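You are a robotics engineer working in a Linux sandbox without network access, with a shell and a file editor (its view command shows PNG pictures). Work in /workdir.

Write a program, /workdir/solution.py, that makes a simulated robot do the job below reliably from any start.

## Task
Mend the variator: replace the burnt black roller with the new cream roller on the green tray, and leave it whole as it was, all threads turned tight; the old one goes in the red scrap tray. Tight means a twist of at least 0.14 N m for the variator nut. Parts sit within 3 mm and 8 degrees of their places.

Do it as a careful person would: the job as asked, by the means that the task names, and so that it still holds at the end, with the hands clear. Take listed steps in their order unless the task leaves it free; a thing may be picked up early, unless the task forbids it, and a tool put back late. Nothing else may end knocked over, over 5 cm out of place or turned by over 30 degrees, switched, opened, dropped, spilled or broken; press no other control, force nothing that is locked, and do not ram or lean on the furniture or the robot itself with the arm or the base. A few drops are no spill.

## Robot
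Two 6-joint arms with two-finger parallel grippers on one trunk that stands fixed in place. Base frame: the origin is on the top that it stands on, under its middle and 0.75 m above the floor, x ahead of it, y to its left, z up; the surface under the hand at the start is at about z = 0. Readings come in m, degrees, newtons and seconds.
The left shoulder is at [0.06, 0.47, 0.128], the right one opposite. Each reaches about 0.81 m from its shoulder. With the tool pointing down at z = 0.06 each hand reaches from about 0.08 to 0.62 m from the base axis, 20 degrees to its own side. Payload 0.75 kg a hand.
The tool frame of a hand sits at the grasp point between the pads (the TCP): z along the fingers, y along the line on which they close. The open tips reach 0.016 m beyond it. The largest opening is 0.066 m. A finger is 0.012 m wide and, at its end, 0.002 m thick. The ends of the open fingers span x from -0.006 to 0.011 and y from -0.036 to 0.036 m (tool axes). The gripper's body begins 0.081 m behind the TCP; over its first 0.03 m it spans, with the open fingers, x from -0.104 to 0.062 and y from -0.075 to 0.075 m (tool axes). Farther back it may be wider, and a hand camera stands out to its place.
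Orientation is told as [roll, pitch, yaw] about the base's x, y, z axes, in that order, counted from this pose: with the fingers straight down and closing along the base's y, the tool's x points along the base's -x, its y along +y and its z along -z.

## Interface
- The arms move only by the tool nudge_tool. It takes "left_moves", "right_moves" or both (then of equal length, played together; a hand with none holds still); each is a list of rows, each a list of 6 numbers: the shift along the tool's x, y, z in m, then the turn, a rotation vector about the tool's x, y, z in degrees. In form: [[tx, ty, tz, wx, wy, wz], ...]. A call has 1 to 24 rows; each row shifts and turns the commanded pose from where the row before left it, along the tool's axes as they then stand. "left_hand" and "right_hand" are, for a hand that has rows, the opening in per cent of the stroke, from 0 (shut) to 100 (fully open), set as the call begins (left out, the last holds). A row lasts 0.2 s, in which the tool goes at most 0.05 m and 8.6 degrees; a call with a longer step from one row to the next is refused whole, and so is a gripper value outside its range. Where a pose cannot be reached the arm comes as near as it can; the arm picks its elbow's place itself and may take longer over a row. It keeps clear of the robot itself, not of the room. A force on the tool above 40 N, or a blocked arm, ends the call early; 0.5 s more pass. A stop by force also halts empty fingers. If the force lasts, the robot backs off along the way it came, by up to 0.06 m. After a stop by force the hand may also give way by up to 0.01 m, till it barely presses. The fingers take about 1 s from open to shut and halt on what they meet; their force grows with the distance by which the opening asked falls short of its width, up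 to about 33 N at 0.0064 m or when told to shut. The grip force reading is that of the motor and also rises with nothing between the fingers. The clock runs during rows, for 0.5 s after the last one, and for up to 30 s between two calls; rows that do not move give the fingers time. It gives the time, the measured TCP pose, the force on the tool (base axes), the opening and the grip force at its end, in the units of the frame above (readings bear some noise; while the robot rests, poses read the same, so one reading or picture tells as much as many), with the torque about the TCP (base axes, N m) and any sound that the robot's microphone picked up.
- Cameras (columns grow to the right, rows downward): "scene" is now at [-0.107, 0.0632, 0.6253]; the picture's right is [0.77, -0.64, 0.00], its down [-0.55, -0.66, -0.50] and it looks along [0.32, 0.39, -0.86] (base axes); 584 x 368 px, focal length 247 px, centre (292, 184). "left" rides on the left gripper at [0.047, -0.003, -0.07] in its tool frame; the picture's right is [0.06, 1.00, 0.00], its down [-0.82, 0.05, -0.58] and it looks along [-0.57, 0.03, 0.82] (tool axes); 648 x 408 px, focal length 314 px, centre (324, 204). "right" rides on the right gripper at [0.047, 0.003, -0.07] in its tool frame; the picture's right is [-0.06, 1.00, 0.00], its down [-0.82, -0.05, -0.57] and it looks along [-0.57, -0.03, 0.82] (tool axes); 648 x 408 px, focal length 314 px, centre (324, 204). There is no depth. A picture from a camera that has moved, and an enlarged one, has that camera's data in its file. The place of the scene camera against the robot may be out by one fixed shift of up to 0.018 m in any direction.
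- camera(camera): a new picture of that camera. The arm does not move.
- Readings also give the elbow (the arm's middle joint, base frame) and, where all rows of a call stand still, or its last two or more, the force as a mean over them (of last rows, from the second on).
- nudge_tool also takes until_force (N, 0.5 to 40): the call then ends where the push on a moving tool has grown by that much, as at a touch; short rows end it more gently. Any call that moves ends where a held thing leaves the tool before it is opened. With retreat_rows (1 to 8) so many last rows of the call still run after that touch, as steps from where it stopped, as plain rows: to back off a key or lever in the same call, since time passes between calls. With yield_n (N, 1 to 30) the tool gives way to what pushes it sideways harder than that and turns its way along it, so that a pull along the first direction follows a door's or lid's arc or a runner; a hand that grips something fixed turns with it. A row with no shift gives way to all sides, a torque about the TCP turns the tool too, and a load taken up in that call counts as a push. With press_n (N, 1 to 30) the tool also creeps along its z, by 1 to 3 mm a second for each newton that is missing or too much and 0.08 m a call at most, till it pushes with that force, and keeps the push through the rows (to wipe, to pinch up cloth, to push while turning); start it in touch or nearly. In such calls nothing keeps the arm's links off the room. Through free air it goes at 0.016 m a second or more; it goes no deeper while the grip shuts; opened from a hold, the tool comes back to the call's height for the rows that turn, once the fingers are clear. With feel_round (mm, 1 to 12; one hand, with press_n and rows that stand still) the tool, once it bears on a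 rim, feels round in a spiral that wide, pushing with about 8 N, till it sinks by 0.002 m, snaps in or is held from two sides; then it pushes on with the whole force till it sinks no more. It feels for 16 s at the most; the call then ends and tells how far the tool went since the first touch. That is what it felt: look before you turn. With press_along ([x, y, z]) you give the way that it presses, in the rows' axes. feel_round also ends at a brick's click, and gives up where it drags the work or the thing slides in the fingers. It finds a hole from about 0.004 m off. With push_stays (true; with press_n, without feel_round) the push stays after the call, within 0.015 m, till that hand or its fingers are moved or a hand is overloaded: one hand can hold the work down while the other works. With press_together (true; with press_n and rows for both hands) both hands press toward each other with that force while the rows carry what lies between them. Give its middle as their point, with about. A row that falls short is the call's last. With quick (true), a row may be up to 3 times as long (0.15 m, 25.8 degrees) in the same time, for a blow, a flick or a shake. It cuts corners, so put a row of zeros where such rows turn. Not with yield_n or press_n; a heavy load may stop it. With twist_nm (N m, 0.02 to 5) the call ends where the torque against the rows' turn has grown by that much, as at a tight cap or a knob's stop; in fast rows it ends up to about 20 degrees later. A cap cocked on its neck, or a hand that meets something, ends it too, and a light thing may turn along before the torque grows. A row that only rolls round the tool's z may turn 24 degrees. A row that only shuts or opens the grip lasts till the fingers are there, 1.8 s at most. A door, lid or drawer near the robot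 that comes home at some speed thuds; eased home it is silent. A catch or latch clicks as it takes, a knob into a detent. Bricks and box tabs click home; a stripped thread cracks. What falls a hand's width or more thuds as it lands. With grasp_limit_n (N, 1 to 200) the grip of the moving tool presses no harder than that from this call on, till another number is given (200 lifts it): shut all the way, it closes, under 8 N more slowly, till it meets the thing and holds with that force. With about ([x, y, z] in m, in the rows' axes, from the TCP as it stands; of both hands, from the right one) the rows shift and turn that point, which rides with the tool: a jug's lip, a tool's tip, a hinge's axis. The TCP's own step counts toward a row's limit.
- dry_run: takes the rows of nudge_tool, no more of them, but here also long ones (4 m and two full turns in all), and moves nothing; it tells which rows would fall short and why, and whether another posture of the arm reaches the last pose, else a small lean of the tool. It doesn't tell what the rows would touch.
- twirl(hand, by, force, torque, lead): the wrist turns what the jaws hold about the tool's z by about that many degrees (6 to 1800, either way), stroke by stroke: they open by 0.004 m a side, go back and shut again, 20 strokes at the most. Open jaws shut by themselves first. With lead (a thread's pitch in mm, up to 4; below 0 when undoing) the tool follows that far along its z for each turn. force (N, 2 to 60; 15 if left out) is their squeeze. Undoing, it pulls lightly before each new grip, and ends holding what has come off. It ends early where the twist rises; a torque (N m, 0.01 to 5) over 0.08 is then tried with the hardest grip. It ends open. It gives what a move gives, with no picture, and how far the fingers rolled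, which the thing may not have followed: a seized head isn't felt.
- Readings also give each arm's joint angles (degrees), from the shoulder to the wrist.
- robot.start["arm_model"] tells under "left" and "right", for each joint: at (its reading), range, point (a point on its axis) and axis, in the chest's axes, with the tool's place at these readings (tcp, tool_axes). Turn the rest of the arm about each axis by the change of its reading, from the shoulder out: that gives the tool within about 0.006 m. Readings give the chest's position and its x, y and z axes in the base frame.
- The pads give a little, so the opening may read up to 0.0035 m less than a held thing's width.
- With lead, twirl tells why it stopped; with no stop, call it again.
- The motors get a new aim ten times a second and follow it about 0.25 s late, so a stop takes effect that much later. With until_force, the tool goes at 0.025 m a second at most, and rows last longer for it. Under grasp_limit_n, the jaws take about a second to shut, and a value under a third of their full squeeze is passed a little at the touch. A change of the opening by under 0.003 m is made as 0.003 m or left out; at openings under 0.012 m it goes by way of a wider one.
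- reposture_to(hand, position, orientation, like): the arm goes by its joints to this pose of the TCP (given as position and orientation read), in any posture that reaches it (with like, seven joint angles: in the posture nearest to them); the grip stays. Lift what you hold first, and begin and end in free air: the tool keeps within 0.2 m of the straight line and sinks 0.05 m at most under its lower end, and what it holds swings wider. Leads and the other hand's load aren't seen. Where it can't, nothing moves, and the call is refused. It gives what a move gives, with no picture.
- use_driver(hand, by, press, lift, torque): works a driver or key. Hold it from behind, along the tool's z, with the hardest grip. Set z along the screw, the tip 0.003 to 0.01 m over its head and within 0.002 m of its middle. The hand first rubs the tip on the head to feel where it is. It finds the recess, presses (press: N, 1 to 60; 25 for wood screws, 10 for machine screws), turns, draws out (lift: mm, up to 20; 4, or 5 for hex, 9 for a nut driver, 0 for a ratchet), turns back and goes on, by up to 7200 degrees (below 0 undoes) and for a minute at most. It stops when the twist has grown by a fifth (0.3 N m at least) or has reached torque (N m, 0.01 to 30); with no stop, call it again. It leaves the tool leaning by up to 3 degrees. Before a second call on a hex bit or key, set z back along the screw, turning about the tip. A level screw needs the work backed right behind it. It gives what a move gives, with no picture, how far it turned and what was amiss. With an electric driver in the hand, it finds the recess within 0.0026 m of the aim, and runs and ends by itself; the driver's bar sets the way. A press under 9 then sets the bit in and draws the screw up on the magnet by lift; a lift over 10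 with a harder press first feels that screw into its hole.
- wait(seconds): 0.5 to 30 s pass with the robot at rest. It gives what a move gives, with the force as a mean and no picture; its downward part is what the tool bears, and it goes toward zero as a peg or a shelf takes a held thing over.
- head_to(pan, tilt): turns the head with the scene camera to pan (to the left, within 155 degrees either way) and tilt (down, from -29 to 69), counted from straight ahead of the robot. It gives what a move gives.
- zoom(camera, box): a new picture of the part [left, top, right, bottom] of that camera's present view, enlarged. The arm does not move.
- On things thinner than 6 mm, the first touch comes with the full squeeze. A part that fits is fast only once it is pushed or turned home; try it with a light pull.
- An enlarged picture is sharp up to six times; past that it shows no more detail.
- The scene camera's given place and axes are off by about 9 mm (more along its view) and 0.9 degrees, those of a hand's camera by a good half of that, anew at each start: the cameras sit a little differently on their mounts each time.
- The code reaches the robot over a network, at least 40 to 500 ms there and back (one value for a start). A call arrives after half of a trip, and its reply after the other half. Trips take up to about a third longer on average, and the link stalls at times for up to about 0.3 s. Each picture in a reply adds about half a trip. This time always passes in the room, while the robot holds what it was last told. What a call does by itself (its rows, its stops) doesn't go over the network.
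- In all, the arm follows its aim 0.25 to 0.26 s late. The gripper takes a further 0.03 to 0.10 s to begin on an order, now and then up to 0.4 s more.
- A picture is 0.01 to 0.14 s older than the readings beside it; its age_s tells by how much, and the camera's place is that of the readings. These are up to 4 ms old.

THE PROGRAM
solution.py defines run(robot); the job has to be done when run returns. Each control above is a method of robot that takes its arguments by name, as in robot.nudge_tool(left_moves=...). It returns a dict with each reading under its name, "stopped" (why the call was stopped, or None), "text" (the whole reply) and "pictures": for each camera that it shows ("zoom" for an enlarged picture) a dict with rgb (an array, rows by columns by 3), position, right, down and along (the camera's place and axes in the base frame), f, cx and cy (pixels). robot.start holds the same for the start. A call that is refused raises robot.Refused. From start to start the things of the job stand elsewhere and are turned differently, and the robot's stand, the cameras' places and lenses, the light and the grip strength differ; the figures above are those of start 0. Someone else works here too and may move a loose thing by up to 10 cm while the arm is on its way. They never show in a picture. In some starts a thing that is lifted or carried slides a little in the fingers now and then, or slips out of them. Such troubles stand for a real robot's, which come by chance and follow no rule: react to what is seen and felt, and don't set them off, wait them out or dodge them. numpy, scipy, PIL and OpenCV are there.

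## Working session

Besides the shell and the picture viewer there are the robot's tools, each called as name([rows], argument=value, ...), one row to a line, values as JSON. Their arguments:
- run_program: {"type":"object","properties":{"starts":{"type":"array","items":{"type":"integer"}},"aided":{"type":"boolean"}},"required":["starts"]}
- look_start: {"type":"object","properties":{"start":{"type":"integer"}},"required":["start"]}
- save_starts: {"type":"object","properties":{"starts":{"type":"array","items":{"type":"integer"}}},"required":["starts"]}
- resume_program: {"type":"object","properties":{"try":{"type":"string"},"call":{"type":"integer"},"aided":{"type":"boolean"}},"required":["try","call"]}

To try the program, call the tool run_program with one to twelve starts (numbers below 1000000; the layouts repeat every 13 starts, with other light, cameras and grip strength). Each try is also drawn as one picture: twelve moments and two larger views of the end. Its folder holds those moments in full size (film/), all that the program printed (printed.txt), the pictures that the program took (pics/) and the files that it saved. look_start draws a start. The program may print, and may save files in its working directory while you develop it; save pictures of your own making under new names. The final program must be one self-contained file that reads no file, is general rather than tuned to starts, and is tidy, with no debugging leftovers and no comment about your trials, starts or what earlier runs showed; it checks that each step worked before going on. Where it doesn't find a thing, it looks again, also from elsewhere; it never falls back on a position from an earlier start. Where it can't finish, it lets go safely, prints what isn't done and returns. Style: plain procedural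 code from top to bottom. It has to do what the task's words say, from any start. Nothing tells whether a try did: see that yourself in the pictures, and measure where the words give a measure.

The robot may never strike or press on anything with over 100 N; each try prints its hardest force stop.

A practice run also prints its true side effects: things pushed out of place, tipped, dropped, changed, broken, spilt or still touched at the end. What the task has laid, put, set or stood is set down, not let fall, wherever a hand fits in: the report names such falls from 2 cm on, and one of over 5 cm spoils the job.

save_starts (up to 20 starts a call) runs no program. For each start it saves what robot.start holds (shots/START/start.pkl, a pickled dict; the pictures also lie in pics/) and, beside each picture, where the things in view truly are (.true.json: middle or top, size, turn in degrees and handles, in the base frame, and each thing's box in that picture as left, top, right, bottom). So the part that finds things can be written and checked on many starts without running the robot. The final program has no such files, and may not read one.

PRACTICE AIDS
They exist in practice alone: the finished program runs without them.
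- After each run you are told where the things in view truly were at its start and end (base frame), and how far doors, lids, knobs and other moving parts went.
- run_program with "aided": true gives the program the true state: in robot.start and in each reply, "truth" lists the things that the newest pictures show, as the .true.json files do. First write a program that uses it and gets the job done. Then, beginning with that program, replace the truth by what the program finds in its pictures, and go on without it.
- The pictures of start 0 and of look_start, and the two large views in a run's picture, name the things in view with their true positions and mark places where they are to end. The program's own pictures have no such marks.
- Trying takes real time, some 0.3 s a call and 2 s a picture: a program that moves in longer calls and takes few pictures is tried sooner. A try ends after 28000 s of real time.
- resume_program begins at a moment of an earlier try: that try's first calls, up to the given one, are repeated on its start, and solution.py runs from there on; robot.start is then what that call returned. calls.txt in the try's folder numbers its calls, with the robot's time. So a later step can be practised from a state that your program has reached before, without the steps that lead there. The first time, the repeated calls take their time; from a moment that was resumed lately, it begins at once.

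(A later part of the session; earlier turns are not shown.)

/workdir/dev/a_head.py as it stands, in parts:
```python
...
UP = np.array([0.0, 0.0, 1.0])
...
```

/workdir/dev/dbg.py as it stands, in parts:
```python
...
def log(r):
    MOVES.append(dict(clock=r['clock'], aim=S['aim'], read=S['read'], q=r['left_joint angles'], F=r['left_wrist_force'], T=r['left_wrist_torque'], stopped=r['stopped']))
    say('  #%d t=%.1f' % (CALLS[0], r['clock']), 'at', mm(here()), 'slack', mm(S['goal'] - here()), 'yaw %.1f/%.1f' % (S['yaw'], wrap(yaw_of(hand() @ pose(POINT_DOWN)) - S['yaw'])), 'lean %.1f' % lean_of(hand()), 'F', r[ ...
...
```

run_program(starts=[21,22,23,24,25,26,27,28,29,30,31,32], aided=true)

```text
start 21: the program ran to its end; ended at 628 s after 461 calls; force stops 0; side effects: none; picture: runs/029_start21/film.png
truly, at the start (base frame, m): variator pulley on its stand middle [0.138, 0.31, 0.045], turned -72.0 degrees; cream roller middle [0.19, 0.104, 0.014], turned 167.0 degrees; ramp plate middle [0.138, 0.31, 0.057], turned -72.0 degrees; variator nut middle [0.138, 0.31, 0.08], turned -72.0 degrees; scrap top [0.334, 0.153, 0.004], turned -82.0 degrees; clutch pressure plate middle [0.49, -0.328, 0.017], turned -80.0 degrees; cardboard scrap middle [0.53, -0.541, 0.001], turned -90.0 degrees; blue flat screwdriver middle [0.545, -0.361, 0.009], turned 93.0 degrees; worn brake shoe middle [0.475, -0.31, 0.013], turned 38.0 degrees; emery stick middle [0.394, -0.27, 0.003], turned 8.0 degrees; gear lever middle [0.629, -0.365, 0.026], turned -88.0 degrees; primary gear middle [0.666, -0.446, 0.059], turned -12.0 degrees; starter motor middle [0.661, -0.363, 0.036], turned -117.0 degrees; clutch plate middle [0.618, -0.29, 0.039],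 turned -72.0 degrees; float bowl middle [0.425, -0.187, 0.018], turned -120.0 degrees; finned cylinder middle [0.688, -0.445, 0.022], turned 105.0 degrees
truly, at the end (base frame, m): variator pulley on its stand middle [0.137, 0.31, 0.045], turned -73.0 degrees; ramp plate middle [0.137, 0.311, 0.057], turned -72.0 degrees; spacer collar middle [0.138, 0.311, 0.069], turned -74.0 degrees; variator nut middle [0.137, 0.31, 0.08], turned -172.0 degrees; burnt black roller middle [0.324, 0.154, 0.014], turned -2.0 degrees; scrap top [0.334, 0.152, 0.004], turned -82.0 degrees; clutch pressure plate middle [0.49, -0.328, 0.017], turned -80.0 degrees; cardboard scrap middle [0.53, -0.541, 0.001], turned -90.0 degrees; blue flat screwdriver middle [0.545, -0.361, 0.009], turned 93.0 degrees; worn brake shoe middle [0.475, -0.31, 0.013], turned 38.0 degrees; emery stick middle [0.394, -0.27, 0.003], turned 8.0 degrees; gear lever middle [0.629, -0.365, 0.026], turned -88.0 degrees; primary gear middle [0.666, -0.446, 0.059], turned -12.0 degrees; starter motor middle [0.661, -0.363, 0.036], turned -117.0 degrees; clutch plate middle [0.618, -0.29, 0.039], turned -72.0 degrees; float bowl middle [0.425, -0.187, 0.018], turned -120.0 degrees
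truly, parts that move: choke lever turns from 0 (shut) to 45 (open) degrees: -0 at the start, -0 to -0 on the way, -0 at the end; fuel tap lever turns from 0 (shut) to 90 (open) degrees: 0 at the start, 0 to 0 on the way, 0 at the end
DONE

start 22: the program ran to its end; ended at 738 s after 480 calls; force stops 0; side effects: none; picture: runs/029_start22/film.png
truly, at the start (base frame, m): variator pulley on its stand middle [0.283, 0.322, 0.045], turned -55.0 degrees; cream roller middle [0.231, 0.112, 0.014], turned -166.0 degrees; ramp plate middle [0.283, 0.322, 0.057], turned -55.0 degrees; spacer collar middle [0.283, 0.322, 0.069], turned -55.0 degrees; variator nut middle [0.283, 0.322, 0.08], turned -55.0 degrees; scrap top [0.354, 0.161, 0.004], turned -90.0 degrees; clutch pressure plate middle [0.49, -0.328, 0.017], turned -80.0 degrees; cardboard scrap middle [0.53, -0.541, 0.001], turned -90.0 degrees; blue flat screwdriver middle [0.545, -0.361, 0.009], turned 93.0 degrees; worn brake shoe middle [0.475, -0.31, 0.013], turned 38.0 degrees; emery stick middle [0.394, -0.27, 0.003], turned 8.0 degrees; gear lever middle [0.629, -0.365, 0.026], turned -88.0 degrees; primary gear middle [0.666, -0.446, 0.059], turned -12.0 degrees; starter motor middle [0.661, -0.363, 0.036], turned -117.0 degrees; clutch plate middle [0.618, -0.29, 0.039], turned -72.0 degrees; float bowl middle [0.425, -0.187, 0.018], turned -120.0 degrees
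truly, at the end (base frame, m): variator pulley on its stand middle [0.283, 0.322, 0.045], turned -55.0 degrees; ramp plate middle [0.283, 0.323, 0.057], turned -55.0 degrees; spacer collar middle [0.283, 0.323, 0.069], turned -54.0 degrees; variator nut middle [0.283, 0.322, 0.08], turned 167.0 degrees; burnt black roller middle [0.35, 0.162, 0.014], turned 5.0 degrees; scrap top [0.354, 0.161, 0.004], turned -90.0 degrees; clutch pressure plate middle [0.49, -0.328, 0.017], turned -80.0 degrees; cardboard scrap middle [0.53, -0.541, 0.001], turned -90.0 degrees; blue flat screwdriver middle [0.545, -0.361, 0.009], turned 93.0 degrees; worn brake shoe middle [0.475, -0.31, 0.013], turned 38.0 degrees; emery stick middle [0.394, -0.27, 0.003], turned 8.0 degrees; gear lever middle [0.629, -0.365, 0.026], turned -88.0 degrees; primary gear middle [0.666, -0.446, 0.059], turned -12.0 degrees; red scrap tray middle [0.354, 0.161, 0.009], turned -90.0 degrees; steel brake shoe middle [0.517, 0.22, 0.051], turned 45.0 degrees; ignition coil middle [0.524, 0.168, 0.037], turned -128.0 degrees
truly, parts that move: fuel tap lever turns from 0 (shut) to 90 (open) degrees: 0 at the start, 0 to 0 on the way, 0 at the end; choke lever turns from 0 (shut) to 45 (open) degrees: -0 at the start, -0 to -0 on the way, -0 at the end
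Could not back off yet: the arm was stopped on its way
Could not back off yet: the arm was stopped on its way
Could not back off yet: the arm was stopped on its way
Could not back off yet: the arm was stopped on its way
Could not back off yet: the arm was stopped on its way
GAVE UP
While stopping: the arm was stopped on its way

start 23: the program ran to its end; ended at 639 s after 480 calls; force stops 0; side effects: none; picture: runs/029_start23/film.png
truly, at the start (base frame, m): variator pulley on its stand middle [0.18, 0.317, 0.045], turned -77.0 degrees; cream roller middle [0.208, 0.111, 0.014], turned -165.0 degrees; ramp plate middle [0.18, 0.317, 0.057], turned -77.0 degrees; variator nut middle [0.18, 0.317, 0.08], turned -77.0 degrees; scrap top [0.325, 0.141, 0.004], turned 177.0 degrees; clutch pressure plate middle [0.49, -0.328, 0.017], turned -80.0 degrees; cardboard scrap middle [0.53, -0.541, 0.001], turned -90.0 degrees; blue flat screwdriver middle [0.545, -0.361, 0.009], turned 93.0 degrees; worn brake shoe middle [0.475, -0.31, 0.013], turned 38.0 degrees; emery stick middle [0.394, -0.27, 0.003], turned 8.0 degrees; gear lever middle [0.629, -0.365, 0.026], turned -88.0 degrees; primary gear middle [0.666, -0.446, 0.059], turned -12.0 degrees; starter motor middle [0.661, -0.363, 0.036], turned -117.0 degrees; clutch plate middle [0.618, -0.29, 0.039], turned -72.0 degrees; float bowl middle [0.425, -0.187, 0.018], turned -120.0 degrees; finned cylinder middle [0.688, -0.445, 0.022], turned 105.0 degrees
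truly, at the end (base frame, m): variator pulley on its stand middle [0.18, 0.317, 0.045], turned -77.0 degrees; ramp plate middle [0.181, 0.317, 0.057], turned -77.0 degrees; spacer collar middle [0.18, 0.318, 0.069], turned -83.0 degrees; variator nut middle [0.18, 0.317, 0.08], turned 144.0 degrees; burnt black roller middle [0.317, 0.136, 0.014], turned 0.0 degrees; scrap top [0.325, 0.141, 0.004], turned 177.0 degrees; clutch pressure plate middle [0.49, -0.328, 0.017], turned -80.0 degrees; cardboard scrap middle [0.53, -0.541, 0.001], turned -90.0 degrees; blue flat screwdriver middle [0.545, -0.361, 0.009], turned 93.0 degrees; worn brake shoe middle [0.475, -0.31, 0.013], turned 38.0 degrees; emery stick middle [0.394, -0.27, 0.003], turned 8.0 degrees; gear lever middle [0.629, -0.365, 0.026], turned -88.0 degrees; primary gear middle [0.666, -0.446, 0.059], turned -12.0 degrees; red scrap tray middle [0.325, 0.141, 0.009], turned 177.0 degrees; starter motor middle [0.661, -0.363, 0.036], turned -117.0 degrees; clutch plate middle [0.618, -0.29, 0.039], turned -72.0 degrees
truly, parts that move: choke lever turns from 0 (shut) to 45 (open) degrees: -0 at the start, -0 to -0 on the way, -0 at the end; fuel tap lever turns from 0 (shut) to 90 (open) degrees: 0 at the start, 0 to 0 on the way, 0 at the end
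Could not back off yet: the arm was stopped on its way
Could not back off yet: the arm was stopped on its way
Could not back off yet: the arm was stopped on its way
Could not back off yet: the arm was stopped on its way
Could not back off yet: the arm was stopped on its way
GAVE UP
While stopping: the arm was stopped on its way

start 24: the program ran to its end; ended at 549 s after 461 calls; force stops 0; side effects: none; picture: runs/029_start24/film.png
truly, at the start (base frame, m): variator pulley on its stand middle [0.202, 0.303, 0.045], turned -103.0 degrees; cream roller middle [0.23, 0.087, 0.014], turned -168.0 degrees; ramp plate middle [0.202, 0.303, 0.057], turned -103.0 degrees; variator nut middle [0.202, 0.303, 0.08], turned -103.0 degrees; scrap top [0.353, 0.156, 0.004], turned -97.0 degrees; clutch pressure plate middle [0.49, -0.328, 0.017], turned -80.0 degrees; cardboard scrap middle [0.53, -0.541, 0.001], turned -90.0 degrees; blue flat screwdriver middle [0.545, -0.361, 0.009], turned 93.0 degrees; green wire middle [0.461, 0.581, 0.078]; worn brake shoe middle [0.475, -0.31, 0.013], turned 38.0 degrees; emery stick middle [0.394, -0.27, 0.003], turned 8.0 degrees; gear lever middle [0.629, -0.365, 0.026], turned -88.0 degrees; primary gear middle [0.666, -0.446, 0.059], turned -12.0 degrees; starter motor middle [0.661, -0.363, 0.036], turned -117.0 degrees; clutch plate middle [0.618, -0.29, 0.039], turned -72.0 degrees; float bowl middle [0.425, -0.187, 0.018], turned -120.0 degrees
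truly, at the end (base frame, m): variator pulley on its stand middle [0.202, 0.303, 0.045], turned -103.0 degrees; ramp plate middle [0.203, 0.303, 0.057], turned -103.0 degrees; spacer collar middle [0.202, 0.304, 0.069], turned -104.0 degrees; variator nut middle [0.202, 0.303, 0.08], turned 134.0 degrees; burnt black roller middle [0.348, 0.154, 0.014], turned -5.0 degrees; scrap top [0.353, 0.156, 0.004], turned -97.0 degrees; clutch pressure plate middle [0.49, -0.328, 0.017], turned -80.0 degrees; green wire middle [0.461, 0.581, 0.078]; cardboard scrap middle [0.53, -0.541, 0.001], turned -90.0 degrees; blue flat screwdriver middle [0.545, -0.361, 0.009], turned 93.0 degrees; worn brake shoe middle [0.475, -0.31, 0.013], turned 38.0 degrees; emery stick middle [0.394, -0.27, 0.003], turned 8.0 degrees; gear lever middle [0.629, -0.365, 0.026], turned -88.0 degrees; primary gear middle [0.666, -0.446, 0.059], turned -12.0 degrees; starter motor middle [0.661, -0.363, 0.036], turned -117.0 degrees; float bowl middle [0.425, -0.187, 0.018], turned -120.0 degrees
truly, parts that move: choke lever turns from 0 (shut) to 45 (open) degrees: -0 at the start, -0 to -0 on the way, -0 at the end; fuel tap lever turns from 0 (shut) to 90 (open) degrees: 0 at the start, 0 to 0 on the way, 0 at the end
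DONE

start 25: the program ran to its end; ended at 567 s after 372 calls; force stops 0; side effects: none; picture: runs/029_start25/film.png
truly, at the start (base frame, m): variator pulley on its stand middle [0.208, 0.314, 0.045], turned -40.0 degrees; cream roller middle [0.219, 0.117, 0.014], turned -151.0 degrees; ramp plate middle [0.208, 0.314, 0.057], turned -40.0 degrees; variator nut middle [0.208, 0.314, 0.08], turned -40.0 degrees; scrap top [0.357, 0.148, 0.004], turned -80.0 degrees; clutch pressure plate middle [0.49, -0.328, 0.017], turned -80.0 degrees; cardboard scrap middle [0.53, -0.541, 0.001], turned -90.0 degrees; green wire middle [0.461, 0.581, 0.078]; blue flat screwdriver middle [0.545, -0.361, 0.009], turned 93.0 degrees; worn brake shoe middle [0.475, -0.31, 0.013], turned 38.0 degrees; emery stick middle [0.394, -0.27, 0.003], turned 8.0 degrees; gear lever middle [0.629, -0.365, 0.026], turned -88.0 degrees; primary gear middle [0.666, -0.446, 0.059], turned -12.0 degrees; steel brake shoe middle [0.517, 0.22, 0.051], turned 45.0 degrees; starter motor middle [0.661, -0.363, 0.036], turned -117.0 degrees; clutch plate middle [0.618, -0.29, 0.039], turned -72.0 degrees
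truly, at the end (base frame, m): variator pulley on its stand middle [0.208, 0.314, 0.045], turned -40.0 degrees; cream roller middle [0.235, 0.291, 0.04], turned -40.0 degrees; cream roller middle [0.241, 0.326, 0.04], turned 20.0 degrees; cream roller middle [0.214, 0.349, 0.04], turned 80.0 degrees; cream roller middle [0.18, 0.337, 0.04], turned 140.0 degrees; cream roller middle [0.174, 0.302, 0.04], turned -160.0 degrees; cream roller middle [0.201, 0.278, 0.04], turned 83.0 degrees; ramp plate middle [0.253, 0.42, 0.014], turned -29.0 degrees; spacer collar middle [0.129, 0.218, 0.005], turned -68.0 degrees; variator nut middle [0.302, 0.236, 0.007], turned 41.0 degrees; burnt black roller middle [0.347, 0.148, 0.014], turned -2.0 degrees; scrap top [0.357, 0.148, 0.004], turned -80.0 degrees; clutch pressure plate middle [0.49, -0.328, 0.017], turned -80.0 degrees; green wire middle [0.461, 0.581, 0.078]; cardboard scrap middle [0.53, -0.541, 0.001], turned -90.0 degrees; blue flat screwdriver middle [0.545, -0.361, 0.009], turned 93.0 degrees
Could not take off the ramp plate yet: the plate slipped out of the fingers
Could not put on the ramp plate yet: the plate is not where it was
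Could not put on the ramp plate yet: the plate is not where it was
Could not put on the ramp plate yet: the plate is not where it was
Could not put on the ramp plate yet: the plate is not where it was
Could not put on the ramp plate yet: the plate is not where it was
GAVE UP

start 26: the program ran to its end; ended at 624 s after 474 calls; force stops 0; side effects: none; picture: runs/029_start26/film.png
truly, at the start (base frame, m): variator pulley on its stand middle [0.315, 0.287, 0.045], turned -69.0 degrees; cream roller middle [0.209, 0.096, 0.014], turned -172.0 degrees; ramp plate middle [0.315, 0.287, 0.057], turned -69.0 degrees; variator nut middle [0.315, 0.287, 0.08], turned -69.0 degrees; scrap top [0.326, 0.139, 0.004], turned -93.0 degrees; clutch pressure plate middle [0.49, -0.328, 0.017], turned -80.0 degrees; cardboard scrap middle [0.53, -0.541, 0.001], turned -90.0 degrees; blue flat screwdriver middle [0.545, -0.361, 0.009], turned 93.0 degrees; worn brake shoe middle [0.475, -0.31, 0.013], turned 38.0 degrees; emery stick middle [0.394, -0.27, 0.003], turned 8.0 degrees; gear lever middle [0.629, -0.365, 0.026], turned -88.0 degrees; primary gear middle [0.666, -0.446, 0.059], turned -12.0 degrees; starter motor middle [0.661, -0.363, 0.036], turned -117.0 degrees; clutch plate middle [0.618, -0.29, 0.039], turned -72.0 degrees; float bowl middle [0.425, -0.187, 0.018], turned -120.0 degrees; finned cylinder middle [0.688, -0.445, 0.022], turned 105.0 degrees
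truly, at the end (base frame, m): variator pulley on its stand middle [0.315, 0.287, 0.045], turned -69.0 degrees; cream roller middle [0.35, 0.281, 0.04], turned -9.0 degrees; ramp plate middle [0.315, 0.287, 0.057], turned -69.0 degrees; spacer collar middle [0.315, 0.287, 0.069], turned -67.0 degrees; variator nut middle [0.315, 0.287, 0.08], turned 154.0 degrees; burnt black roller middle [0.32, 0.136, 0.014], turned 1.0 degrees; scrap top [0.326, 0.139, 0.004], turned -93.0 degrees; clutch pressure plate middle [0.49, -0.328, 0.017], turned -80.0 degrees; cardboard scrap middle [0.53, -0.541, 0.001], turned -90.0 degrees; blue flat screwdriver middle [0.545, -0.361, 0.009], turned 93.0 degrees; worn brake shoe middle [0.475, -0.31, 0.013], turned 38.0 degrees; emery stick middle [0.394, -0.27, 0.003], turned 8.0 degrees; gear lever middle [0.629, -0.365, 0.026], turned -88.0 degrees; primary gear middle [0.666, -0.446, 0.059], turned -12.0 degrees; starter motor middle [0.661, -0.363, 0.036], turned -117.0 degrees; clutch plate middle [0.618, -0.29, 0.039], turned -72.0 degrees
truly, parts that move: choke lever turns from 0 (shut) to 45 (open) degrees: -0 at the start, -0 to -0 on the way, -0 at the end; fuel tap lever turns from 0 (shut) to 90 (open) degrees: 0 at the start, 0 to 0 on the way, 0 at the end
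Could not put on the collar yet: the collar is not where it was
DONE

start 27: the program ran to its end; ended at 704 s after 506 calls; force stops 0; side effects: none; picture: runs/029_start27/film.png
truly, at the start (base frame, m): variator pulley on its stand middle [0.305, 0.31, 0.045], turned -86.0 degrees; cream roller middle [0.207, 0.102, 0.014], turned 156.0 degrees; ramp plate middle [0.305, 0.31, 0.057], turned -86.0 degrees; spacer collar middle [0.305, 0.31, 0.069], turned -86.0 degrees; variator nut middle [0.305, 0.31, 0.08], turned -86.0 degrees; scrap top [0.359, 0.154, 0.004], turned -173.0 degrees; clutch pressure plate middle [0.49, -0.328, 0.017], turned -80.0 degrees; cardboard scrap middle [0.53, -0.541, 0.001], turned -90.0 degrees; blue flat screwdriver middle [0.545, -0.361, 0.009], turned 93.0 degrees; worn brake shoe middle [0.475, -0.31, 0.013], turned 38.0 degrees; emery stick middle [0.394, -0.27, 0.003], turned 8.0 degrees; gear lever middle [0.629, -0.365, 0.026], turned -88.0 degrees; primary gear middle [0.666, -0.446, 0.059], turned -12.0 degrees; starter motor middle [0.661, -0.363, 0.036], turned -117.0 degrees; clutch plate middle [0.618, -0.29, 0.039], turned -72.0 degrees; float bowl middle [0.425, -0.187, 0.018], turned -120.0 degrees
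truly, at the end (base frame, m): variator pulley on its stand middle [0.305, 0.31, 0.045], turned -86.0 degrees; cream roller middle [0.334, 0.33, 0.04], turned 34.0 degrees; ramp plate middle [0.305, 0.31, 0.057], turned -86.0 degrees; spacer collar middle [0.305, 0.31, 0.069], turned -87.0 degrees; variator nut middle [0.305, 0.31, 0.08], turned 153.0 degrees; burnt black roller middle [0.348, 0.153, 0.014], turned -2.0 degrees; scrap top [0.359, 0.154, 0.004], turned -173.0 degrees; clutch pressure plate middle [0.49, -0.328, 0.017], turned -80.0 degrees; cardboard scrap middle [0.53, -0.541, 0.001], turned -90.0 degrees; blue flat screwdriver middle [0.545, -0.361, 0.009], turned 93.0 degrees; worn brake shoe middle [0.475, -0.31, 0.013], turned 38.0 degrees; emery stick middle [0.394, -0.27, 0.003], turned 8.0 degrees; gear lever middle [0.629, -0.365, 0.026], turned -88.0 degrees; primary gear middle [0.666, -0.446, 0.059], turned -12.0 degrees; starter motor middle [0.661, -0.363, 0.036], turned -117.0 degrees; clutch plate middle [0.618, -0.29, 0.039], turned -72.0 degrees
truly, parts that move: fuel tap lever turns from 0 (shut) to 90 (open) degrees: 0 at the start, 0 to 0 on the way, 0 at the end; choke lever turns from 0 (shut) to 45 (open) degrees: -0 at the start, -0 to -0 on the way, -0 at the end
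Could not put on the ramp plate yet: the plate is not where it was
Could not screw on the nut yet: the nut slipped out of the fingers
DONE

start 28: the program ran to its end; ended at 574 s after 481 calls; force stops 0; side effects: none; picture: runs/029_start28/film.png
truly, at the start (base frame, m): variator pulley on its stand middle [0.29, 0.28, 0.045], turned -89.0 degrees; cream roller middle [0.208, 0.126, 0.014], turned -155.0 degrees; ramp plate middle [0.29, 0.28, 0.057], turned -89.0 degrees; variator nut middle [0.29, 0.28, 0.08], turned -89.0 degrees; scrap top [0.351, 0.14, 0.004], turned 97.0 degrees; clutch pressure plate middle [0.49, -0.328, 0.017], turned -80.0 degrees; cardboard scrap middle [0.53, -0.541, 0.001], turned -90.0 degrees; blue flat screwdriver middle [0.545, -0.361, 0.009], turned 93.0 degrees; worn brake shoe middle [0.475, -0.31, 0.013], turned 38.0 degrees; emery stick middle [0.394, -0.27, 0.003], turned 8.0 degrees; gear lever middle [0.629, -0.365, 0.026], turned -88.0 degrees; primary gear middle [0.666, -0.446, 0.059], turned -12.0 degrees; starter motor middle [0.661, -0.363, 0.036], turned -117.0 degrees; clutch plate middle [0.618, -0.29, 0.039], turned -72.0 degrees; float bowl middle [0.425, -0.187, 0.018], turned -120.0 degrees; finned cylinder middle [0.688, -0.445, 0.022], turned 105.0 degrees
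truly, at the end (base frame, m): variator pulley on its stand middle [0.29, 0.28, 0.045], turned -89.0 degrees; ramp plate middle [0.29, 0.28, 0.057], turned -92.0 degrees; spacer collar middle [0.29, 0.279, 0.069], turned -89.0 degrees; variator nut middle [0.29, 0.28, 0.08], turned 153.0 degrees; burnt black roller middle [0.343, 0.139, 0.014], turned 1.0 degrees; scrap top [0.351, 0.14, 0.004], turned 97.0 degrees; clutch pressure plate middle [0.49, -0.328, 0.017], turned -80.0 degrees; cardboard scrap middle [0.53, -0.541, 0.001], turned -90.0 degrees; blue flat screwdriver middle [0.545, -0.361, 0.009], turned 93.0 degrees; worn brake shoe middle [0.475, -0.31, 0.013], turned 38.0 degrees; emery stick middle [0.394, -0.27, 0.003], turned 8.0 degrees; gear lever middle [0.629, -0.365, 0.026], turned -88.0 degrees; primary gear middle [0.666, -0.446, 0.059], turned -12.0 degrees; red scrap tray middle [0.351, 0.14, 0.009], turned 97.0 degrees; steel brake shoe middle [0.517, 0.22, 0.051], turned 45.0 degrees; starter motor middle [0.661, -0.363, 0.036], turned -117.0 degrees
truly, parts that move: choke lever turns from 0 (shut) to 45 (open) degrees: -0 at the start, -0 to -0 on the way, -0 at the end; fuel tap lever turns from 0 (shut) to 90 (open) degrees: 0 at the start, 0 to 0 on the way, 0 at the end
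Could not back off yet: the arm was stopped on its way
Could not back off yet: the arm was stopped on its way
Could not back off yet: the arm was stopped on its way
Could not back off yet: the arm was stopped on its way
Could not back off yet: the arm was stopped on its way
GAVE UP
While stopping: the arm was stopped on its way

start 29: the program ran to its end; ended at 547 s after 457 calls; force stops 0; side effects: none; picture: runs/029_start29/film.png
truly, at the start (base frame, m): variator pulley on its stand middle [0.159, 0.274, 0.045], turned -101.0 degrees; cream roller middle [0.204, 0.113, 0.014], turned -159.0 degrees; ramp plate middle [0.159, 0.274, 0.057], turned -101.0 degrees; variator nut middle [0.159, 0.274, 0.08], turned -101.0 degrees; scrap top [0.337, 0.14, 0.004], turned -101.0 degrees; clutch pressure plate middle [0.49, -0.328, 0.017], turned -80.0 degrees; cardboard scrap middle [0.53, -0.541, 0.001], turned -90.0 degrees; blue flat screwdriver middle [0.545, -0.361, 0.009], turned 93.0 degrees; worn brake shoe middle [0.475, -0.31, 0.013], turned 38.0 degrees; emery stick middle [0.394, -0.27, 0.003], turned 8.0 degrees; gear lever middle [0.629, -0.365, 0.026], turned -88.0 degrees; primary gear middle [0.666, -0.446, 0.059], turned -12.0 degrees; starter motor middle [0.661, -0.363, 0.036], turned -117.0 degrees; clutch plate middle [0.618, -0.29, 0.039], turned -72.0 degrees; float bowl middle [0.425, -0.187, 0.018], turned -120.0 degrees; green wire middle [0.461, 0.581, 0.078]
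truly, at the end (base frame, m): variator pulley on its stand middle [0.159, 0.274, 0.045], turned -101.0 degrees; ramp plate middle [0.159, 0.274, 0.057], turned -102.0 degrees; variator nut middle [0.159, 0.274, 0.08], turned 124.0 degrees; burnt black roller middle [0.324, 0.135, 0.014], turned 3.0 degrees; scrap top [0.337, 0.14, 0.004], turned -101.0 degrees; clutch pressure plate middle [0.49, -0.328, 0.017], turned -80.0 degrees; cardboard scrap middle [0.53, -0.541, 0.001], turned -90.0 degrees; blue flat screwdriver middle [0.545, -0.361, 0.009], turned 93.0 degrees; worn brake shoe middle [0.475, -0.31, 0.013], turned 38.0 degrees; emery stick middle [0.394, -0.27, 0.003], turned 8.0 degrees; gear lever middle [0.629, -0.365, 0.026], turned -88.0 degrees; primary gear middle [0.666, -0.446, 0.059], turned -12.0 degrees; starter motor middle [0.661, -0.363, 0.036], turned -117.0 degrees; clutch plate middle [0.618, -0.29, 0.039], turned -72.0 degrees; float bowl middle [0.425, -0.187, 0.018], turned -120.0 degrees; green wire middle [0.461, 0.581, 0.078]
truly, parts that move: choke lever turns from 0 (shut) to 45 (open) degrees: -0 at the start, -0 to -0 on the way, -0 at the end; fuel tap lever turns from 0 (shut) to 90 (open) degrees: 0 at the start, 0 to 0 on the way, 0 at the end
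DONE

start 30: the program ran to its end; ended at 617 s after 461 calls; force stops 0; side effects: none; picture: runs/029_start30/film.png
truly, at the start (base frame, m): variator pulley on its stand middle [0.253, 0.335, 0.045], turned -36.0 degrees; cream roller middle [0.213, 0.112, 0.014], turned 148.0 degrees; ramp plate middle [0.253, 0.335, 0.057], turned -36.0 degrees; variator nut middle [0.253, 0.335, 0.08], turned -36.0 degrees; scrap top [0.352, 0.177, 0.004], turned -77.0 degrees; clutch pressure plate middle [0.49, -0.328, 0.017], turned -80.0 degrees; cardboard scrap middle [0.53, -0.541, 0.001], turned -90.0 degrees; blue flat screwdriver middle [0.545, -0.361, 0.009], turned 93.0 degrees; worn brake shoe middle [0.475, -0.31, 0.013], turned 38.0 degrees; emery stick middle [0.394, -0.27, 0.003], turned 8.0 degrees; gear lever middle [0.629, -0.365, 0.026], turned -88.0 degrees; primary gear middle [0.666, -0.446, 0.059], turned -12.0 degrees; starter motor middle [0.661, -0.363, 0.036], turned -117.0 degrees; clutch plate middle [0.618, -0.29, 0.039], turned -72.0 degrees; float bowl middle [0.425, -0.187, 0.018], turned -120.0 degrees; finned cylinder middle [0.688, -0.445, 0.022], turned 105.0 degrees
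truly, at the end (base frame, m): variator pulley on its stand middle [0.253, 0.335, 0.045], turned -36.0 degrees; cream roller middle [0.282, 0.314, 0.04], turned -36.0 degrees; cream roller middle [0.285, 0.35, 0.04], turned 24.0 degrees; ramp plate middle [0.253, 0.335, 0.057], turned -36.0 degrees; variator nut middle [0.253, 0.335, 0.08], turned -146.0 degrees; burnt black roller middle [0.339, 0.177, 0.014], turned 0.0 degrees; scrap top [0.352, 0.177, 0.004], turned -77.0 degrees; clutch pressure plate middle [0.49, -0.328, 0.017], turned -80.0 degrees; cardboard scrap middle [0.53, -0.541, 0.001], turned -90.0 degrees; blue flat screwdriver middle [0.545, -0.361, 0.009], turned 93.0 degrees; worn brake shoe middle [0.475, -0.31, 0.013], turned 38.0 degrees; emery stick middle [0.394, -0.27, 0.003], turned 8.0 degrees; gear lever middle [0.629, -0.365, 0.026], turned -88.0 degrees; primary gear middle [0.666, -0.446, 0.059], turned -12.0 degrees; starter motor middle [0.661, -0.363, 0.036], turned -117.0 degrees; clutch plate middle [0.618, -0.29, 0.039], turned -72.0 degrees
truly, parts that move: choke lever turns from 0 (shut) to 45 (open) degrees: -0 at the start, -0 to -0 on the way, -0 at the end; fuel tap lever turns from 0 (shut) to 90 (open) degrees: 0 at the start, 0 to 0 on the way, 0 at the end
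DONE

start 31: the program ran to its end; ended at 686 s after 453 calls; force stops 0; side effects: none; picture: runs/029_start31/film.png
truly, at the start (base frame, m): variator pulley on its stand middle [0.224, 0.309, 0.045], turned -53.0 degrees; cream roller middle [0.223, 0.099, 0.014], turned -163.0 degrees; ramp plate middle [0.224, 0.309, 0.057], turned -53.0 degrees; variator nut middle [0.224, 0.309, 0.08], turned -53.0 degrees; scrap top [0.334, 0.145, 0.004], turned -89.0 degrees; clutch pressure plate middle [0.49, -0.328, 0.017], turned -80.0 degrees; cardboard scrap middle [0.53, -0.541, 0.001], turned -90.0 degrees; blue flat screwdriver middle [0.545, -0.361, 0.009], turned 93.0 degrees; worn brake shoe middle [0.475, -0.31, 0.013], turned 38.0 degrees; emery stick middle [0.394, -0.27, 0.003], turned 8.0 degrees; gear lever middle [0.629, -0.365, 0.026], turned -88.0 degrees; primary gear middle [0.666, -0.446, 0.059], turned -12.0 degrees; starter motor middle [0.661, -0.363, 0.036], turned -117.0 degrees; clutch plate middle [0.618, -0.29, 0.039], turned -72.0 degrees; float bowl middle [0.425, -0.187, 0.018], turned -120.0 degrees; finned cylinder middle [0.688, -0.445, 0.022], turned 105.0 degrees
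truly, at the end (base frame, m): variator pulley on its stand middle [0.224, 0.309, 0.045], turned -53.0 degrees; cream roller middle [0.223, 0.099, 0.014], turned -163.0 degrees; ramp plate middle [0.224, 0.309, 0.057], turned -53.0 degrees; spacer collar middle [0.224, 0.309, 0.069], turned -53.0 degrees; variator nut middle [0.083, 0.255, 0.007], turned -95.0 degrees; scrap top [0.334, 0.145, 0.004], turned -89.0 degrees; clutch pressure plate middle [0.49, -0.328, 0.017], turned -80.0 degrees; cardboard scrap middle [0.53, -0.541, 0.001], turned -90.0 degrees; blue flat screwdriver middle [0.545, -0.361, 0.009], turned 93.0 degrees; worn brake shoe middle [0.475, -0.31, 0.013], turned 38.0 degrees; emery stick middle [0.394, -0.27, 0.003], turned 8.0 degrees; gear lever middle [0.629, -0.365, 0.026], turned -88.0 degrees; primary gear middle [0.666, -0.446, 0.059], turned -12.0 degrees; starter motor middle [0.661, -0.363, 0.036], turned -117.0 degrees; clutch plate middle [0.618, -0.29, 0.039], turned -72.0 degrees; float bowl middle [0.425, -0.187, 0.018], turned -120.0 degrees
truly, parts that move: choke lever turns from 0 (shut) to 45 (open) degrees: -0 at the start, -0 to -0 on the way, -0 at the end
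Could not take off the nut yet: the nut slipped out of the fingers
Could not take off the nut yet: the nut is nowhere to be seen
Could not take off the nut yet: the nut is nowhere to be seen
Could not take off the nut yet: the nut is nowhere to be seen
Could not take off the nut yet: the nut is nowhere to be seen
GAVE UP

start 32: the program ran to its end; ended at 544 s after 457 calls; force stops 0; side effects: none; picture: runs/029_start32/film.png
truly, at the start (base frame, m): variator pulley on its stand middle [0.265, 0.294, 0.045], turned -80.0 degrees; cream roller middle [0.244, 0.13, 0.014], turned -178.0 degrees; ramp plate middle [0.265, 0.294, 0.057], turned -80.0 degrees; variator nut middle [0.265, 0.294, 0.08], turned -80.0 degrees; scrap top [0.358, 0.145, 0.004], turned -78.0 degrees; clutch pressure plate middle [0.49, -0.328, 0.017], turned -80.0 degrees; cardboard scrap middle [0.53, -0.541, 0.001], turned -90.0 degrees; blue flat screwdriver middle [0.545, -0.361, 0.009], turned 93.0 degrees; worn brake shoe middle [0.475, -0.31, 0.013], turned 38.0 degrees; emery stick middle [0.394, -0.27, 0.003], turned 8.0 degrees; gear lever middle [0.629, -0.365, 0.026], turned -88.0 degrees; primary gear middle [0.666, -0.446, 0.059], turned -12.0 degrees; starter motor middle [0.661, -0.363, 0.036], turned -117.0 degrees; clutch plate middle [0.618, -0.29, 0.039], turned -72.0 degrees; float bowl middle [0.425, -0.187, 0.018], turned -120.0 degrees; finned cylinder middle [0.688, -0.445, 0.022], turned 105.0 degrees
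truly, at the end (base frame, m): variator pulley on its stand middle [0.265, 0.294, 0.045], turned -80.0 degrees; cream roller middle [0.298, 0.282, 0.04], turned -21.0 degrees; cream roller middle [0.292, 0.317, 0.04], turned 39.0 degrees; ramp plate middle [0.265, 0.295, 0.057], turned -80.0 degrees; variator nut middle [0.265, 0.294, 0.08], turned 147.0 degrees; burnt black roller middle [0.356, 0.144, 0.014], turned -3.0 degrees; scrap top [0.358, 0.145, 0.004], turned -78.0 degrees; clutch pressure plate middle [0.49, -0.328, 0.017], turned -80.0 degrees; cardboard scrap middle [0.53, -0.541, 0.001], turned -90.0 degrees; blue flat screwdriver middle [0.545, -0.361, 0.009], turned 93.0 degrees; worn brake shoe middle [0.475, -0.31, 0.013], turned 38.0 degrees; emery stick middle [0.394, -0.27, 0.003], turned 8.0 degrees; gear lever middle [0.629, -0.365, 0.026], turned -88.0 degrees; primary gear middle [0.666, -0.446, 0.059], turned -12.0 degrees; starter motor middle [0.661, -0.363, 0.036], turned -117.0 degrees; clutch plate middle [0.618, -0.29, 0.039], turned -72.0 degrees
truly, parts that move: choke lever turns from 0 (shut) to 45 (open) degrees: -0 at the start, -0 to -0 on the way, -0 at the end
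DONE
```

```bash
cd /workdir; cat > dev/tro.py <<'EOF'
import sys,re,glob
for d in sorted(sum((glob.glob(f'/workdir/runs/{a}*') for a in sys.argv[1:]),[])):
    try: L=open(d+'/log.txt').read().split('\n')
    except FileNotFoundError: continue
    prev=None; print('==',d.split('/')[-1], 'GAVE UP' if 'GAVE UP' in L else 'CRASH' if any('Traceback' in l for l in L) else '')
    last=''
    for a,b in zip(L,L[1:]):
        if a.startswith('  #'): last=a
        if a.startswith('DROP'): print('  ',a)
        if a.startswith('TROUBLE'):
            k='ramp plate' if 'plate' in a else 'nut' if 'nut' in a else 'burnt black roller' if 'old' in a or 'burnt' in a else 'collar' if 'collar' in a else 'cream roller'
            o=(a[8:], re.findall(k+r' (\[[^;]*);',b)[-1:])
            if o!=prev: print('  ',*o, 'hand', re.findall(r'at (\[[^]]*\])',last))
            prev=o
EOF
python dev/tro.py 029; dev/L 029_start22 330 'MARK back off' | head -12; dev/L 029_start25 200 'MARK take off the ramp' 'MARK put the' | grep -v "^PIC" | tail -42
```

```text
== 029_start21 
== 029_start22 GAVE UP
   back off the arm was stopped on its way ['[268.0, 290.0, 40.0] 60.0 90'] hand ['[363.3, 162.5, 325.1]']
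   back off the arm was stopped on its way [] hand ['[365.3, 160.9, 318.6]']
== 029_start23 GAVE UP
   back off the arm was stopped on its way ['[153.0, 292.0, 40.0] 38.0 90'] hand ['[325.2, 130.5, 336.1]']
   back off the arm was stopped on its way [] hand ['[326.3, 128.9, 334.1]']
== 029_start24 
== 029_start25 GAVE UP
   take off the ramp plate the plate slipped out of the fingers ['[253.0, 420.0, 14.0] -29.0 8'] hand ['[248.0, 393.6, 129.8]']
   put on the ramp plate the plate is not where it was ['[253.0, 420.0, 14.0] -29.0 8'] hand ['[246.7, 410.9, 77.0]']
== 029_start26 
   put on the collar the collar is not where it was ['[215.0, 231.0, 5.0] -87.0 0'] hand ['[239.0, 191.4, 74.5]']
== 029_start27 
   put on the ramp plate the plate is not where it was ['[125.0, 239.0, 7.0] -110.0 0'] hand ['[164.9, 305.5, 74.1]']
   screw on the nut the nut slipped out of the fingers ['[214.0, 229.0, 7.0] -35.0 0'] hand ['[214.7, 222.1, 119.6]']
== 029_start28 GAVE UP
   back off the arm was stopped on its way ['[259.0, 261.0, 40.0] 18.0 90'] hand ['[352.5, 140.4, 326.2]']
   back off the arm was stopped on its way [] hand ['[355.3, 137.2, 313.8]']
== 029_start29 
== 029_start30 
== 029_start31 GAVE UP
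   take off the nut the nut slipped out of the fingers ['[83.0, 255.0, 7.0] -95.0 180'] hand ['[100.7, 270.8, 131.3]']
   take off the nut the nut is nowhere to be seen ['[83.0, 255.0, 7.0] -95.0 180'] hand ['[370.2, 489.5, 173.8]']
== 029_start32 
MARK back off 455
AFRESH
#457 t=715.5 at [361.2,164.5,332.4] sl [-1.8,2.2,-193.4] y-180.0/-0.1 l0.8 F [-4.9,5.4,-4.9] Tz -0.02 w 0.036 0.1 left hand out of reach,approached as far as the arm can: row 7 (row 7: joint 5 at its end (1 is at the shoulder); short by 0.006 m and 0.0 degrees)
AFRESH
#458 t=716.7 at [363.3,162.5,325.1] sl [-2.1,2.0,7.3] y-180.1/-0.1 l1.1 F [3.5,-3.1,4.3] Tz -0.02 w 0.036 0.0
TROUBLE back off the arm was stopped on its way
TRUTH pulley [283.0,322.0,45.0] -55.0 0; cream roller [304.0,294.0,40.0] -55.0 90; cream roller [319.0,326.0,40.0] 5.0 90; cream roller [268.0,290.0,40.0] 60.0 90; ramp plate [283.0,323.0,57.0] -55.0 0; spacer collar [283.0,323.0,69.0] -54.0 0; nut [283.0,322.0,80.0] 167.0 0; burnt black roller [350.0,162.0,14.0] 5.0 89;
PIC 68 #459
PIC 69 #460
#461 t=719.8 at [363.5,162.8,325.0] sl [-2.3,1.7,7.4] y-180.1/-0.0 l1.2 F [0.4,-0.2,-0.2] Tz -0.02 w 0.044 0.0
#462 t=721.0 at [362.6,163.8,329.1] sl [-1.4,0.7,3.3] y-180.1/-0.0 l1.0 F [-2.7,4.3,-5.0] Tz 0.02 w 0.044 0.1 left hand out of reach,approached as far as the arm can: row 1 (row 1: joint 5 at its end (1 is at the shoulder); short by 0.005 m and 0.0 degrees)
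AFRESH
MARK take off the ramp plate 141
AFRESH
#143 t=236.5 at [120.2,208.8,125.2] sl [0.9,-2.2,9.8] y-77.0/-0.0 l1.6 F [-0.5,-0.4,-2.1] Tz 0.03 w 0.0355 0.1
#144 t=238.4 at [200.7,303.2,132.5] sl [0.2,2.3,2.5] y-49.4/-0.3 l0.8 F [2.4,-2.3,-0.1] Tz 0.01 w 0.0395 0.1
#145 t=239.6 at [199.9,305.1,125.1] sl [1.0,0.4,-0.1] y-49.4/-0.1 l0.5 F [0.1,-1.1,1.8] Tz 0.01 w 0.0395 0.2
FIT closed [199.9,305.3,-0.3] off [-1.0,-0.3,-0.3] y22.3 l0.2 q 0.76
#147 t=242.2 at [202.3,303.1,89.3] sl [0.2,-0.5,-0.3] y-49.4/0.0 l0.3 F [-0.1,-1.1,1.3] Tz -0.01 w 0.0395 0.0
FIT closed [201.4,305.9,0.2] off [1.1,0.6,0.2] y22.9 l0.3 q 0.81
#149 t=244.5 at [203.0,302.4,79.9] sl [0.1,0.2,-0.2] y-49.4/-0.1 l0.4 F [0.0,-0.2,2.2] Tz 0.0 w 0.0395 0.0
#150 t=245.6 at [203.2,303.9,75.7] sl [0.1,-0.8,-0.4] y-49.4/-0.1 l0.3 F [-0.1,0.0,3.1] Tz -0.04 w 0.0395 0.0
#151 t=246.7 at [203.4,303.7,73.1] sl [-0.1,-1.0,-0.1] y-49.4/-0.1 l0.4 F [-0.4,-0.2,1.9] Tz -0.01 w 0.0395 0.1
#152 t=247.9 at [203.3,302.8,71.9] sl [-0.1,-0.5,-0.9] y-49.4/-0.2 l0.4 F [-0.6,-0.8,1.9] Tz -0.06 w 0.0395 0.0
#153 t=249.1 at [202.6,302.7,69.8] sl [0.6,-0.2,0.3] y-49.4/-0.1 l0.4 F [0.3,-0.9,1.7] Tz 0.0 w 0.0395 0.1
#154 t=251.2 at [203.5,303.3,69.1] sl [-0.3,-0.8,1.0] y-49.4/0.0 l0.2 F [1.4,0.1,6.2] Tz -0.05 w 0.027 32.7
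TRUTH pulley [208.0,314.0,45.0] -40.0 0; cream roller [219.0,117.0,14.0] -151.0 90; ramp plate [207.0,314.0,57.0] -40.0 0; spacer collar [129.0,218.0,5.0] -68.0 0; nut [302.0,236.0,7.0] 41.0 0;
#155 t=254.4 at [199.3,306.1,112.6] sl [3.9,-3.6,9.5] y-49.4/-0.1 l1.6 F [0.5,0.4,-3.6] Tz 0.01 w 0.027 32.3
FIT plate [196.8,309.0,93.6] off [0.4,0.1,0.0] y23.1 l1.4 q 0.74
IN HAND plate [3.6,-0.3,19.1] -> [3.6,-0.0,19.2] l0.3
TRUTH pulley [208.0,314.0,45.0] -40.0 0; cream roller [235.0,291.0,40.0] -40.0 90; cream roller [214.0,349.0,40.0] 80.0 89; cream roller [174.0,302.0,40.0] -160.0 89; cream roller [219.0,117.0,14.0] -
#157 t=256.2 at [200.0,305.5,124.8] sl [3.2,-3.0,10.2] y-49.4/-0.2 l1.6 F [0.7,-0.4,-4.0] Tz 0.03 w 0.027 33.0
#158 t=257.9 at [249.0,393.1,132.0] sl [-45.8,-90.6,3.0] y-49.4/27.3 l0.6 F [0.8,-0.4,-0.3] Tz -0.02 w 0.0 22.5 stopped in row 4 (left hand): the held thing left the tool; the commanded pose is now th
AFRESH
#159 t=259.1 at [248.0,393.6,129.8] sl [1.0,-0.5,2.2] y-22.1/0.1 l0.7 F [2.3,-0.6,0.8] Tz -0.03 w 0.0 22.6
TROUBLE take off the ramp plate the plate slipped out of the fingers
TRUTH pulley [208.0,314.0,45.0] -40.0 0; cream roller [235.0,291.0,40.0] -40.0 90; cream roller [214.0,349.0,40.0] 80.0 89; cream roller [174.0,302.0,40.0] -160.0 89; cream roller [219.0,117.0,14.0] -
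#162 t=262.4 at [247.6,393.7,129.3] sl [1.4,-0.6,2.7] y-22.1/0.1 l0.7 F [0.8,-1.3,-0.5] Tz -0.04 w 0.0081 0.0
#163 t=263.8 at [245.3,394.6,133.4] sl [3.7,-1.5,7.6] y-22.1/0.0 l1.4 F [0.1,0.0,-2.1] Tz 0.01 w 0.0081 0.1
#164 t=265.1 at [246.6,393.9,171.7] sl [2.4,-0.8,8.3] y-22.1/0.0 l1.4 F [0.3,-0.3,-2.2] Tz 0.02 w 0.0081 0.1
#165 t=266.9 at [245.9,394.1,173.7] sl [3.1,-1.0,6.3] y-82.1/0.3 l1.3 F [-0.3,-0.2,-2.9] Tz 0.0 w 0.0081 0.1
#166 t=268.6 at [244.0,394.8,177.2] sl [0.5,0.2,2.8] y-112.1/0.2 l0.8 F [2.0,-0.7,1.5] Tz 0.02 w 0.0655 0.0
CANDIDATE [210.0,304.8,33.0] 39.23515336221942 0.47
FIT plate [208.4,307.6,36.5] off [-1.6,2.8,3.5] y52.3 l1.2 q 0.32
CANDIDATE [206.0,292.8,33.0] 26.156768908146283 0.42
FIT plate [201.3,293.5,33.8] off [-4.7,0.7,0.8] y12.3 l1.1 q 0.30
CANDIDATE [196.0,300.8,33.0] 56.67299930098361 0.35
FIT plate [200.4,301.1,35.6] off [4.4,0.3,2.6] y41.1 l1.3 q 0.29
CANDIDATE [246.0,406.8,0.0] 34.875691877528375 0.35
FIT plate [248.3,409.7,6.3] off [2.3,2.9,6.3] y32.5 l8.7 q 0.81
AFRESH
MARK put the burnt roller in the scrap tray 172
```

```bash
cd /workdir; dev/L 029_start31 200 | grep -B8 -A28 -m1 TROUBLE; dev/L 029_start27 200 | grep -B12 -A3 "TROUBLE screw"
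```

```text
FIT nut [217.4,308.0,98.7] off [0.3,-0.6,-0.5] y-146.9 l0.9 q 0.69
IN HAND nut [0.1,-0.1,19.9] -> [0.7,0.2,20.4] l1.6
TRUTH pulley [224.0,309.0,45.0] -53.0 0; cream roller [223.0,99.0,14.0] -163.0 90; ramp plate [224.0,309.0,57.0] -53.0 0; spacer collar [224.0,309.0,69.0] -53.0 0; nut [221.0,312.0,105.0] -148.0 1;
#99 t=187.7 at [217.4,308.2,127.1] sl [2.4,-3.4,7.9] y122.2/-0.3 l1.6 F [-0.1,0.2,-3.3] Tz 0.01 w 0.0211 32.4
#100 t=190.2 at [217.2,307.6,128.7] sl [2.6,-2.8,6.3] y-16.0/0.3 l1.3 F [-0.2,-0.4,-2.5] Tz 0.02 w 0.0211 32.8
#101 t=192.9 at [101.2,270.1,132.6] sl [118.6,34.7,2.4] y-16.0/-62.7 l0.6 F [0.0,-2.3,-0.2] Tz 0.03 w 0.0 25.9 stopped in row 8 (left hand): the held thing left the tool; the commanded pose is now the
AFRESH
#102 t=194.1 at [100.7,270.8,131.3] sl [0.5,-0.7,1.3] y-78.7/0.0 l0.7 F [0.2,-2.2,0.8] Tz -0.03 w 0.0 25.9
TROUBLE take off the nut the nut slipped out of the fingers
TRUTH pulley [224.0,309.0,45.0] -53.0 0; cream roller [223.0,99.0,14.0] -163.0 90; ramp plate [224.0,309.0,57.0] -53.0 0; spacer collar [224.0,309.0,69.0] -53.0 0; nut [83.0,255.0,7.0] -95.0 180;
PIC 15 #103
PIC 16 #104
#105 t=197.5 at [100.6,271.3,130.8] sl [0.6,-1.2,1.8] y-78.7/0.0 l0.7 F [0.4,-0.1,0.9] Tz -0.02 w 0.0079 0.1
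#106 t=198.8 at [99.9,274.4,133.8] sl [1.3,-4.3,7.2] y-78.7/-0.1 l1.6 F [0.6,0.7,-2.4] Tz 0.01 w 0.0079 0.1
#107 t=200.4 at [100.3,272.3,172.3] sl [0.9,-2.2,7.7] y-78.7/-0.1 l1.6 F [0.5,-0.9,-2.1] Tz 0.02 w 0.0079 0.0
#108 t=202.1 at [100.2,272.4,174.2] sl [1.0,-2.3,5.8] y-138.4/0.5 l1.2 F [-0.4,0.8,-2.3] Tz 0.01 w 0.0079 0.1
#109 t=204.1 at [100.4,272.6,175.6] sl [0.3,-0.9,4.4] y-168.4/0.5 l1.0 F [0.5,-1.2,-0.7] Tz 0.02 w 0.066 0.0
PIC 17 #110
CANDIDATE [76.4,252.6,0.0] 25.066903536973516 0.55
PIC 18 #111
FIT nut [76.1,252.4,-1.1] off [-0.3,-0.2,-1.1] y25.1 l0.5 q 0.27
CANDIDATE [114.4,368.6,0.0] 25.066903536973516 0.26
PIC 19 #112
FIT nut [116.8,375.2,-8.6] off [2.4,6.6,-8.6] y17.4 l0.6 q 0.16
CANDIDATE [94.4,320.6,0.0] 37.600355305460276 0.25
PIC 20 #113
FIT nut [96.4,318.8,7.4] off [2.0,-1.8,7.4] y30.1 l1.1 q 0.18
CANDIDATE [88.4,256.6,0.0] 12.533451768486758 0.24
PIC 21 #114
FIT nut [84.7,257.7,11.7] off [-3.7,1.1,11.7] y18.5 l1.9 q 0.20
#115 t=211.3 at [100.7,273.4,176.2] sl [0.0,-1.7,3.8] y-18.4/-0.7 l0.9 F [-0.3,-1.4,0.5] Tz 0.03 w 0.066 0.0
#116 t=213.0 at [100.5,273.3,176.3] sl [0.2,-1.6,3.7] y11.6/-0.1 l0.9 F [0.3,1.0,-0.6] Tz -0.03 w 0.066 0.1
PIC 22 #117
CANDIDATE [74.5,253.3,0.0] 0.0 0.46
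PIC 23 #118
FIT nut [77.6,253.4,-2.4] off [3.1,0.1,-2.4] y-16.6 l3.0 q 0.36
CANDIDATE [226.5,309.3,52.0] 25.066903536973516 0.37
#360 t=474.1 at [219.0,219.5,23.4] sl [0.0,-0.6,0.8] y-57.2/0.1 l0.4 F [0.4,-0.9,1.1] Tz -0.01 w 0.0356 0.0
#361 t=475.1 at [218.8,220.1,22.1] sl [0.0,-1.0,0.4] y-57.2/0.2 l0.4 F [-0.3,-0.7,1.7] Tz -0.02 w 0.0356 0.0
#362 t=477.1 at [218.3,220.3,21.0] sl [0.5,-1.2,1.5] y-57.2/0.2 l0.4 F [1.4,-0.4,8.9] Tz -0.01 w 0.0211 32.6
TRUTH pulley [305.0,310.0,45.0] -86.0 0; ramp plate [305.0,310.0,57.0] -86.0 0; nut [217.0,213.0,7.0] -30.0 0; burnt black roller [348.0,153.0,14.0] -2.0 90;
#363 t=478.8 at [214.4,225.1,37.6] sl [4.4,-6.0,8.2] y-57.2/0.2 l1.7 F [-0.4,-0.1,-3.8] Tz 0.03 w 0.0211 33.1
PIC 61 #364
FIT nut [214.6,224.8,16.6] off [0.1,-0.3,-0.0] y33.0 l1.2 q 0.72
IN HAND nut [-0.6,0.1,21.0] -> [-0.9,0.1,21.0] l0.5
TRUTH pulley [305.0,310.0,45.0] -86.0 0; ramp plate [305.0,310.0,57.0] -86.0 0; nut [213.0,219.0,23.0] -30.0 1; burnt black roller [348.0,153.0,14.0] -2.0 90;
#365 t=481.0 at [215.4,221.4,124.7] sl [3.4,-2.3,-78.9] y-57.2/0.1 l1.7 F [-0.8,0.2,-1.8] Tz -0.01 w 0.0 26.1 stopped in row 3 (left hand): the held thing left the tool; the commanded pose is now the 
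AFRESH
#366 t=482.1 at [214.7,222.1,119.6] sl [0.7,-0.7,5.1] y-57.1/0.1 l1.4 F [1.2,-2.6,-0.2] Tz 0.01 w 0.0 25.7
TROUBLE screw on the nut the nut slipped out of the fingers
TRUTH pulley [305.0,310.0,45.0] -86.0 0; ramp plate [305.0,310.0,57.0] -86.0 0; nut [214.0,229.0,7.0] -35.0 0; burnt black roller [348.0,153.0,14.0] -2.0 90;
PIC 62 #367
PIC 63 #368
```

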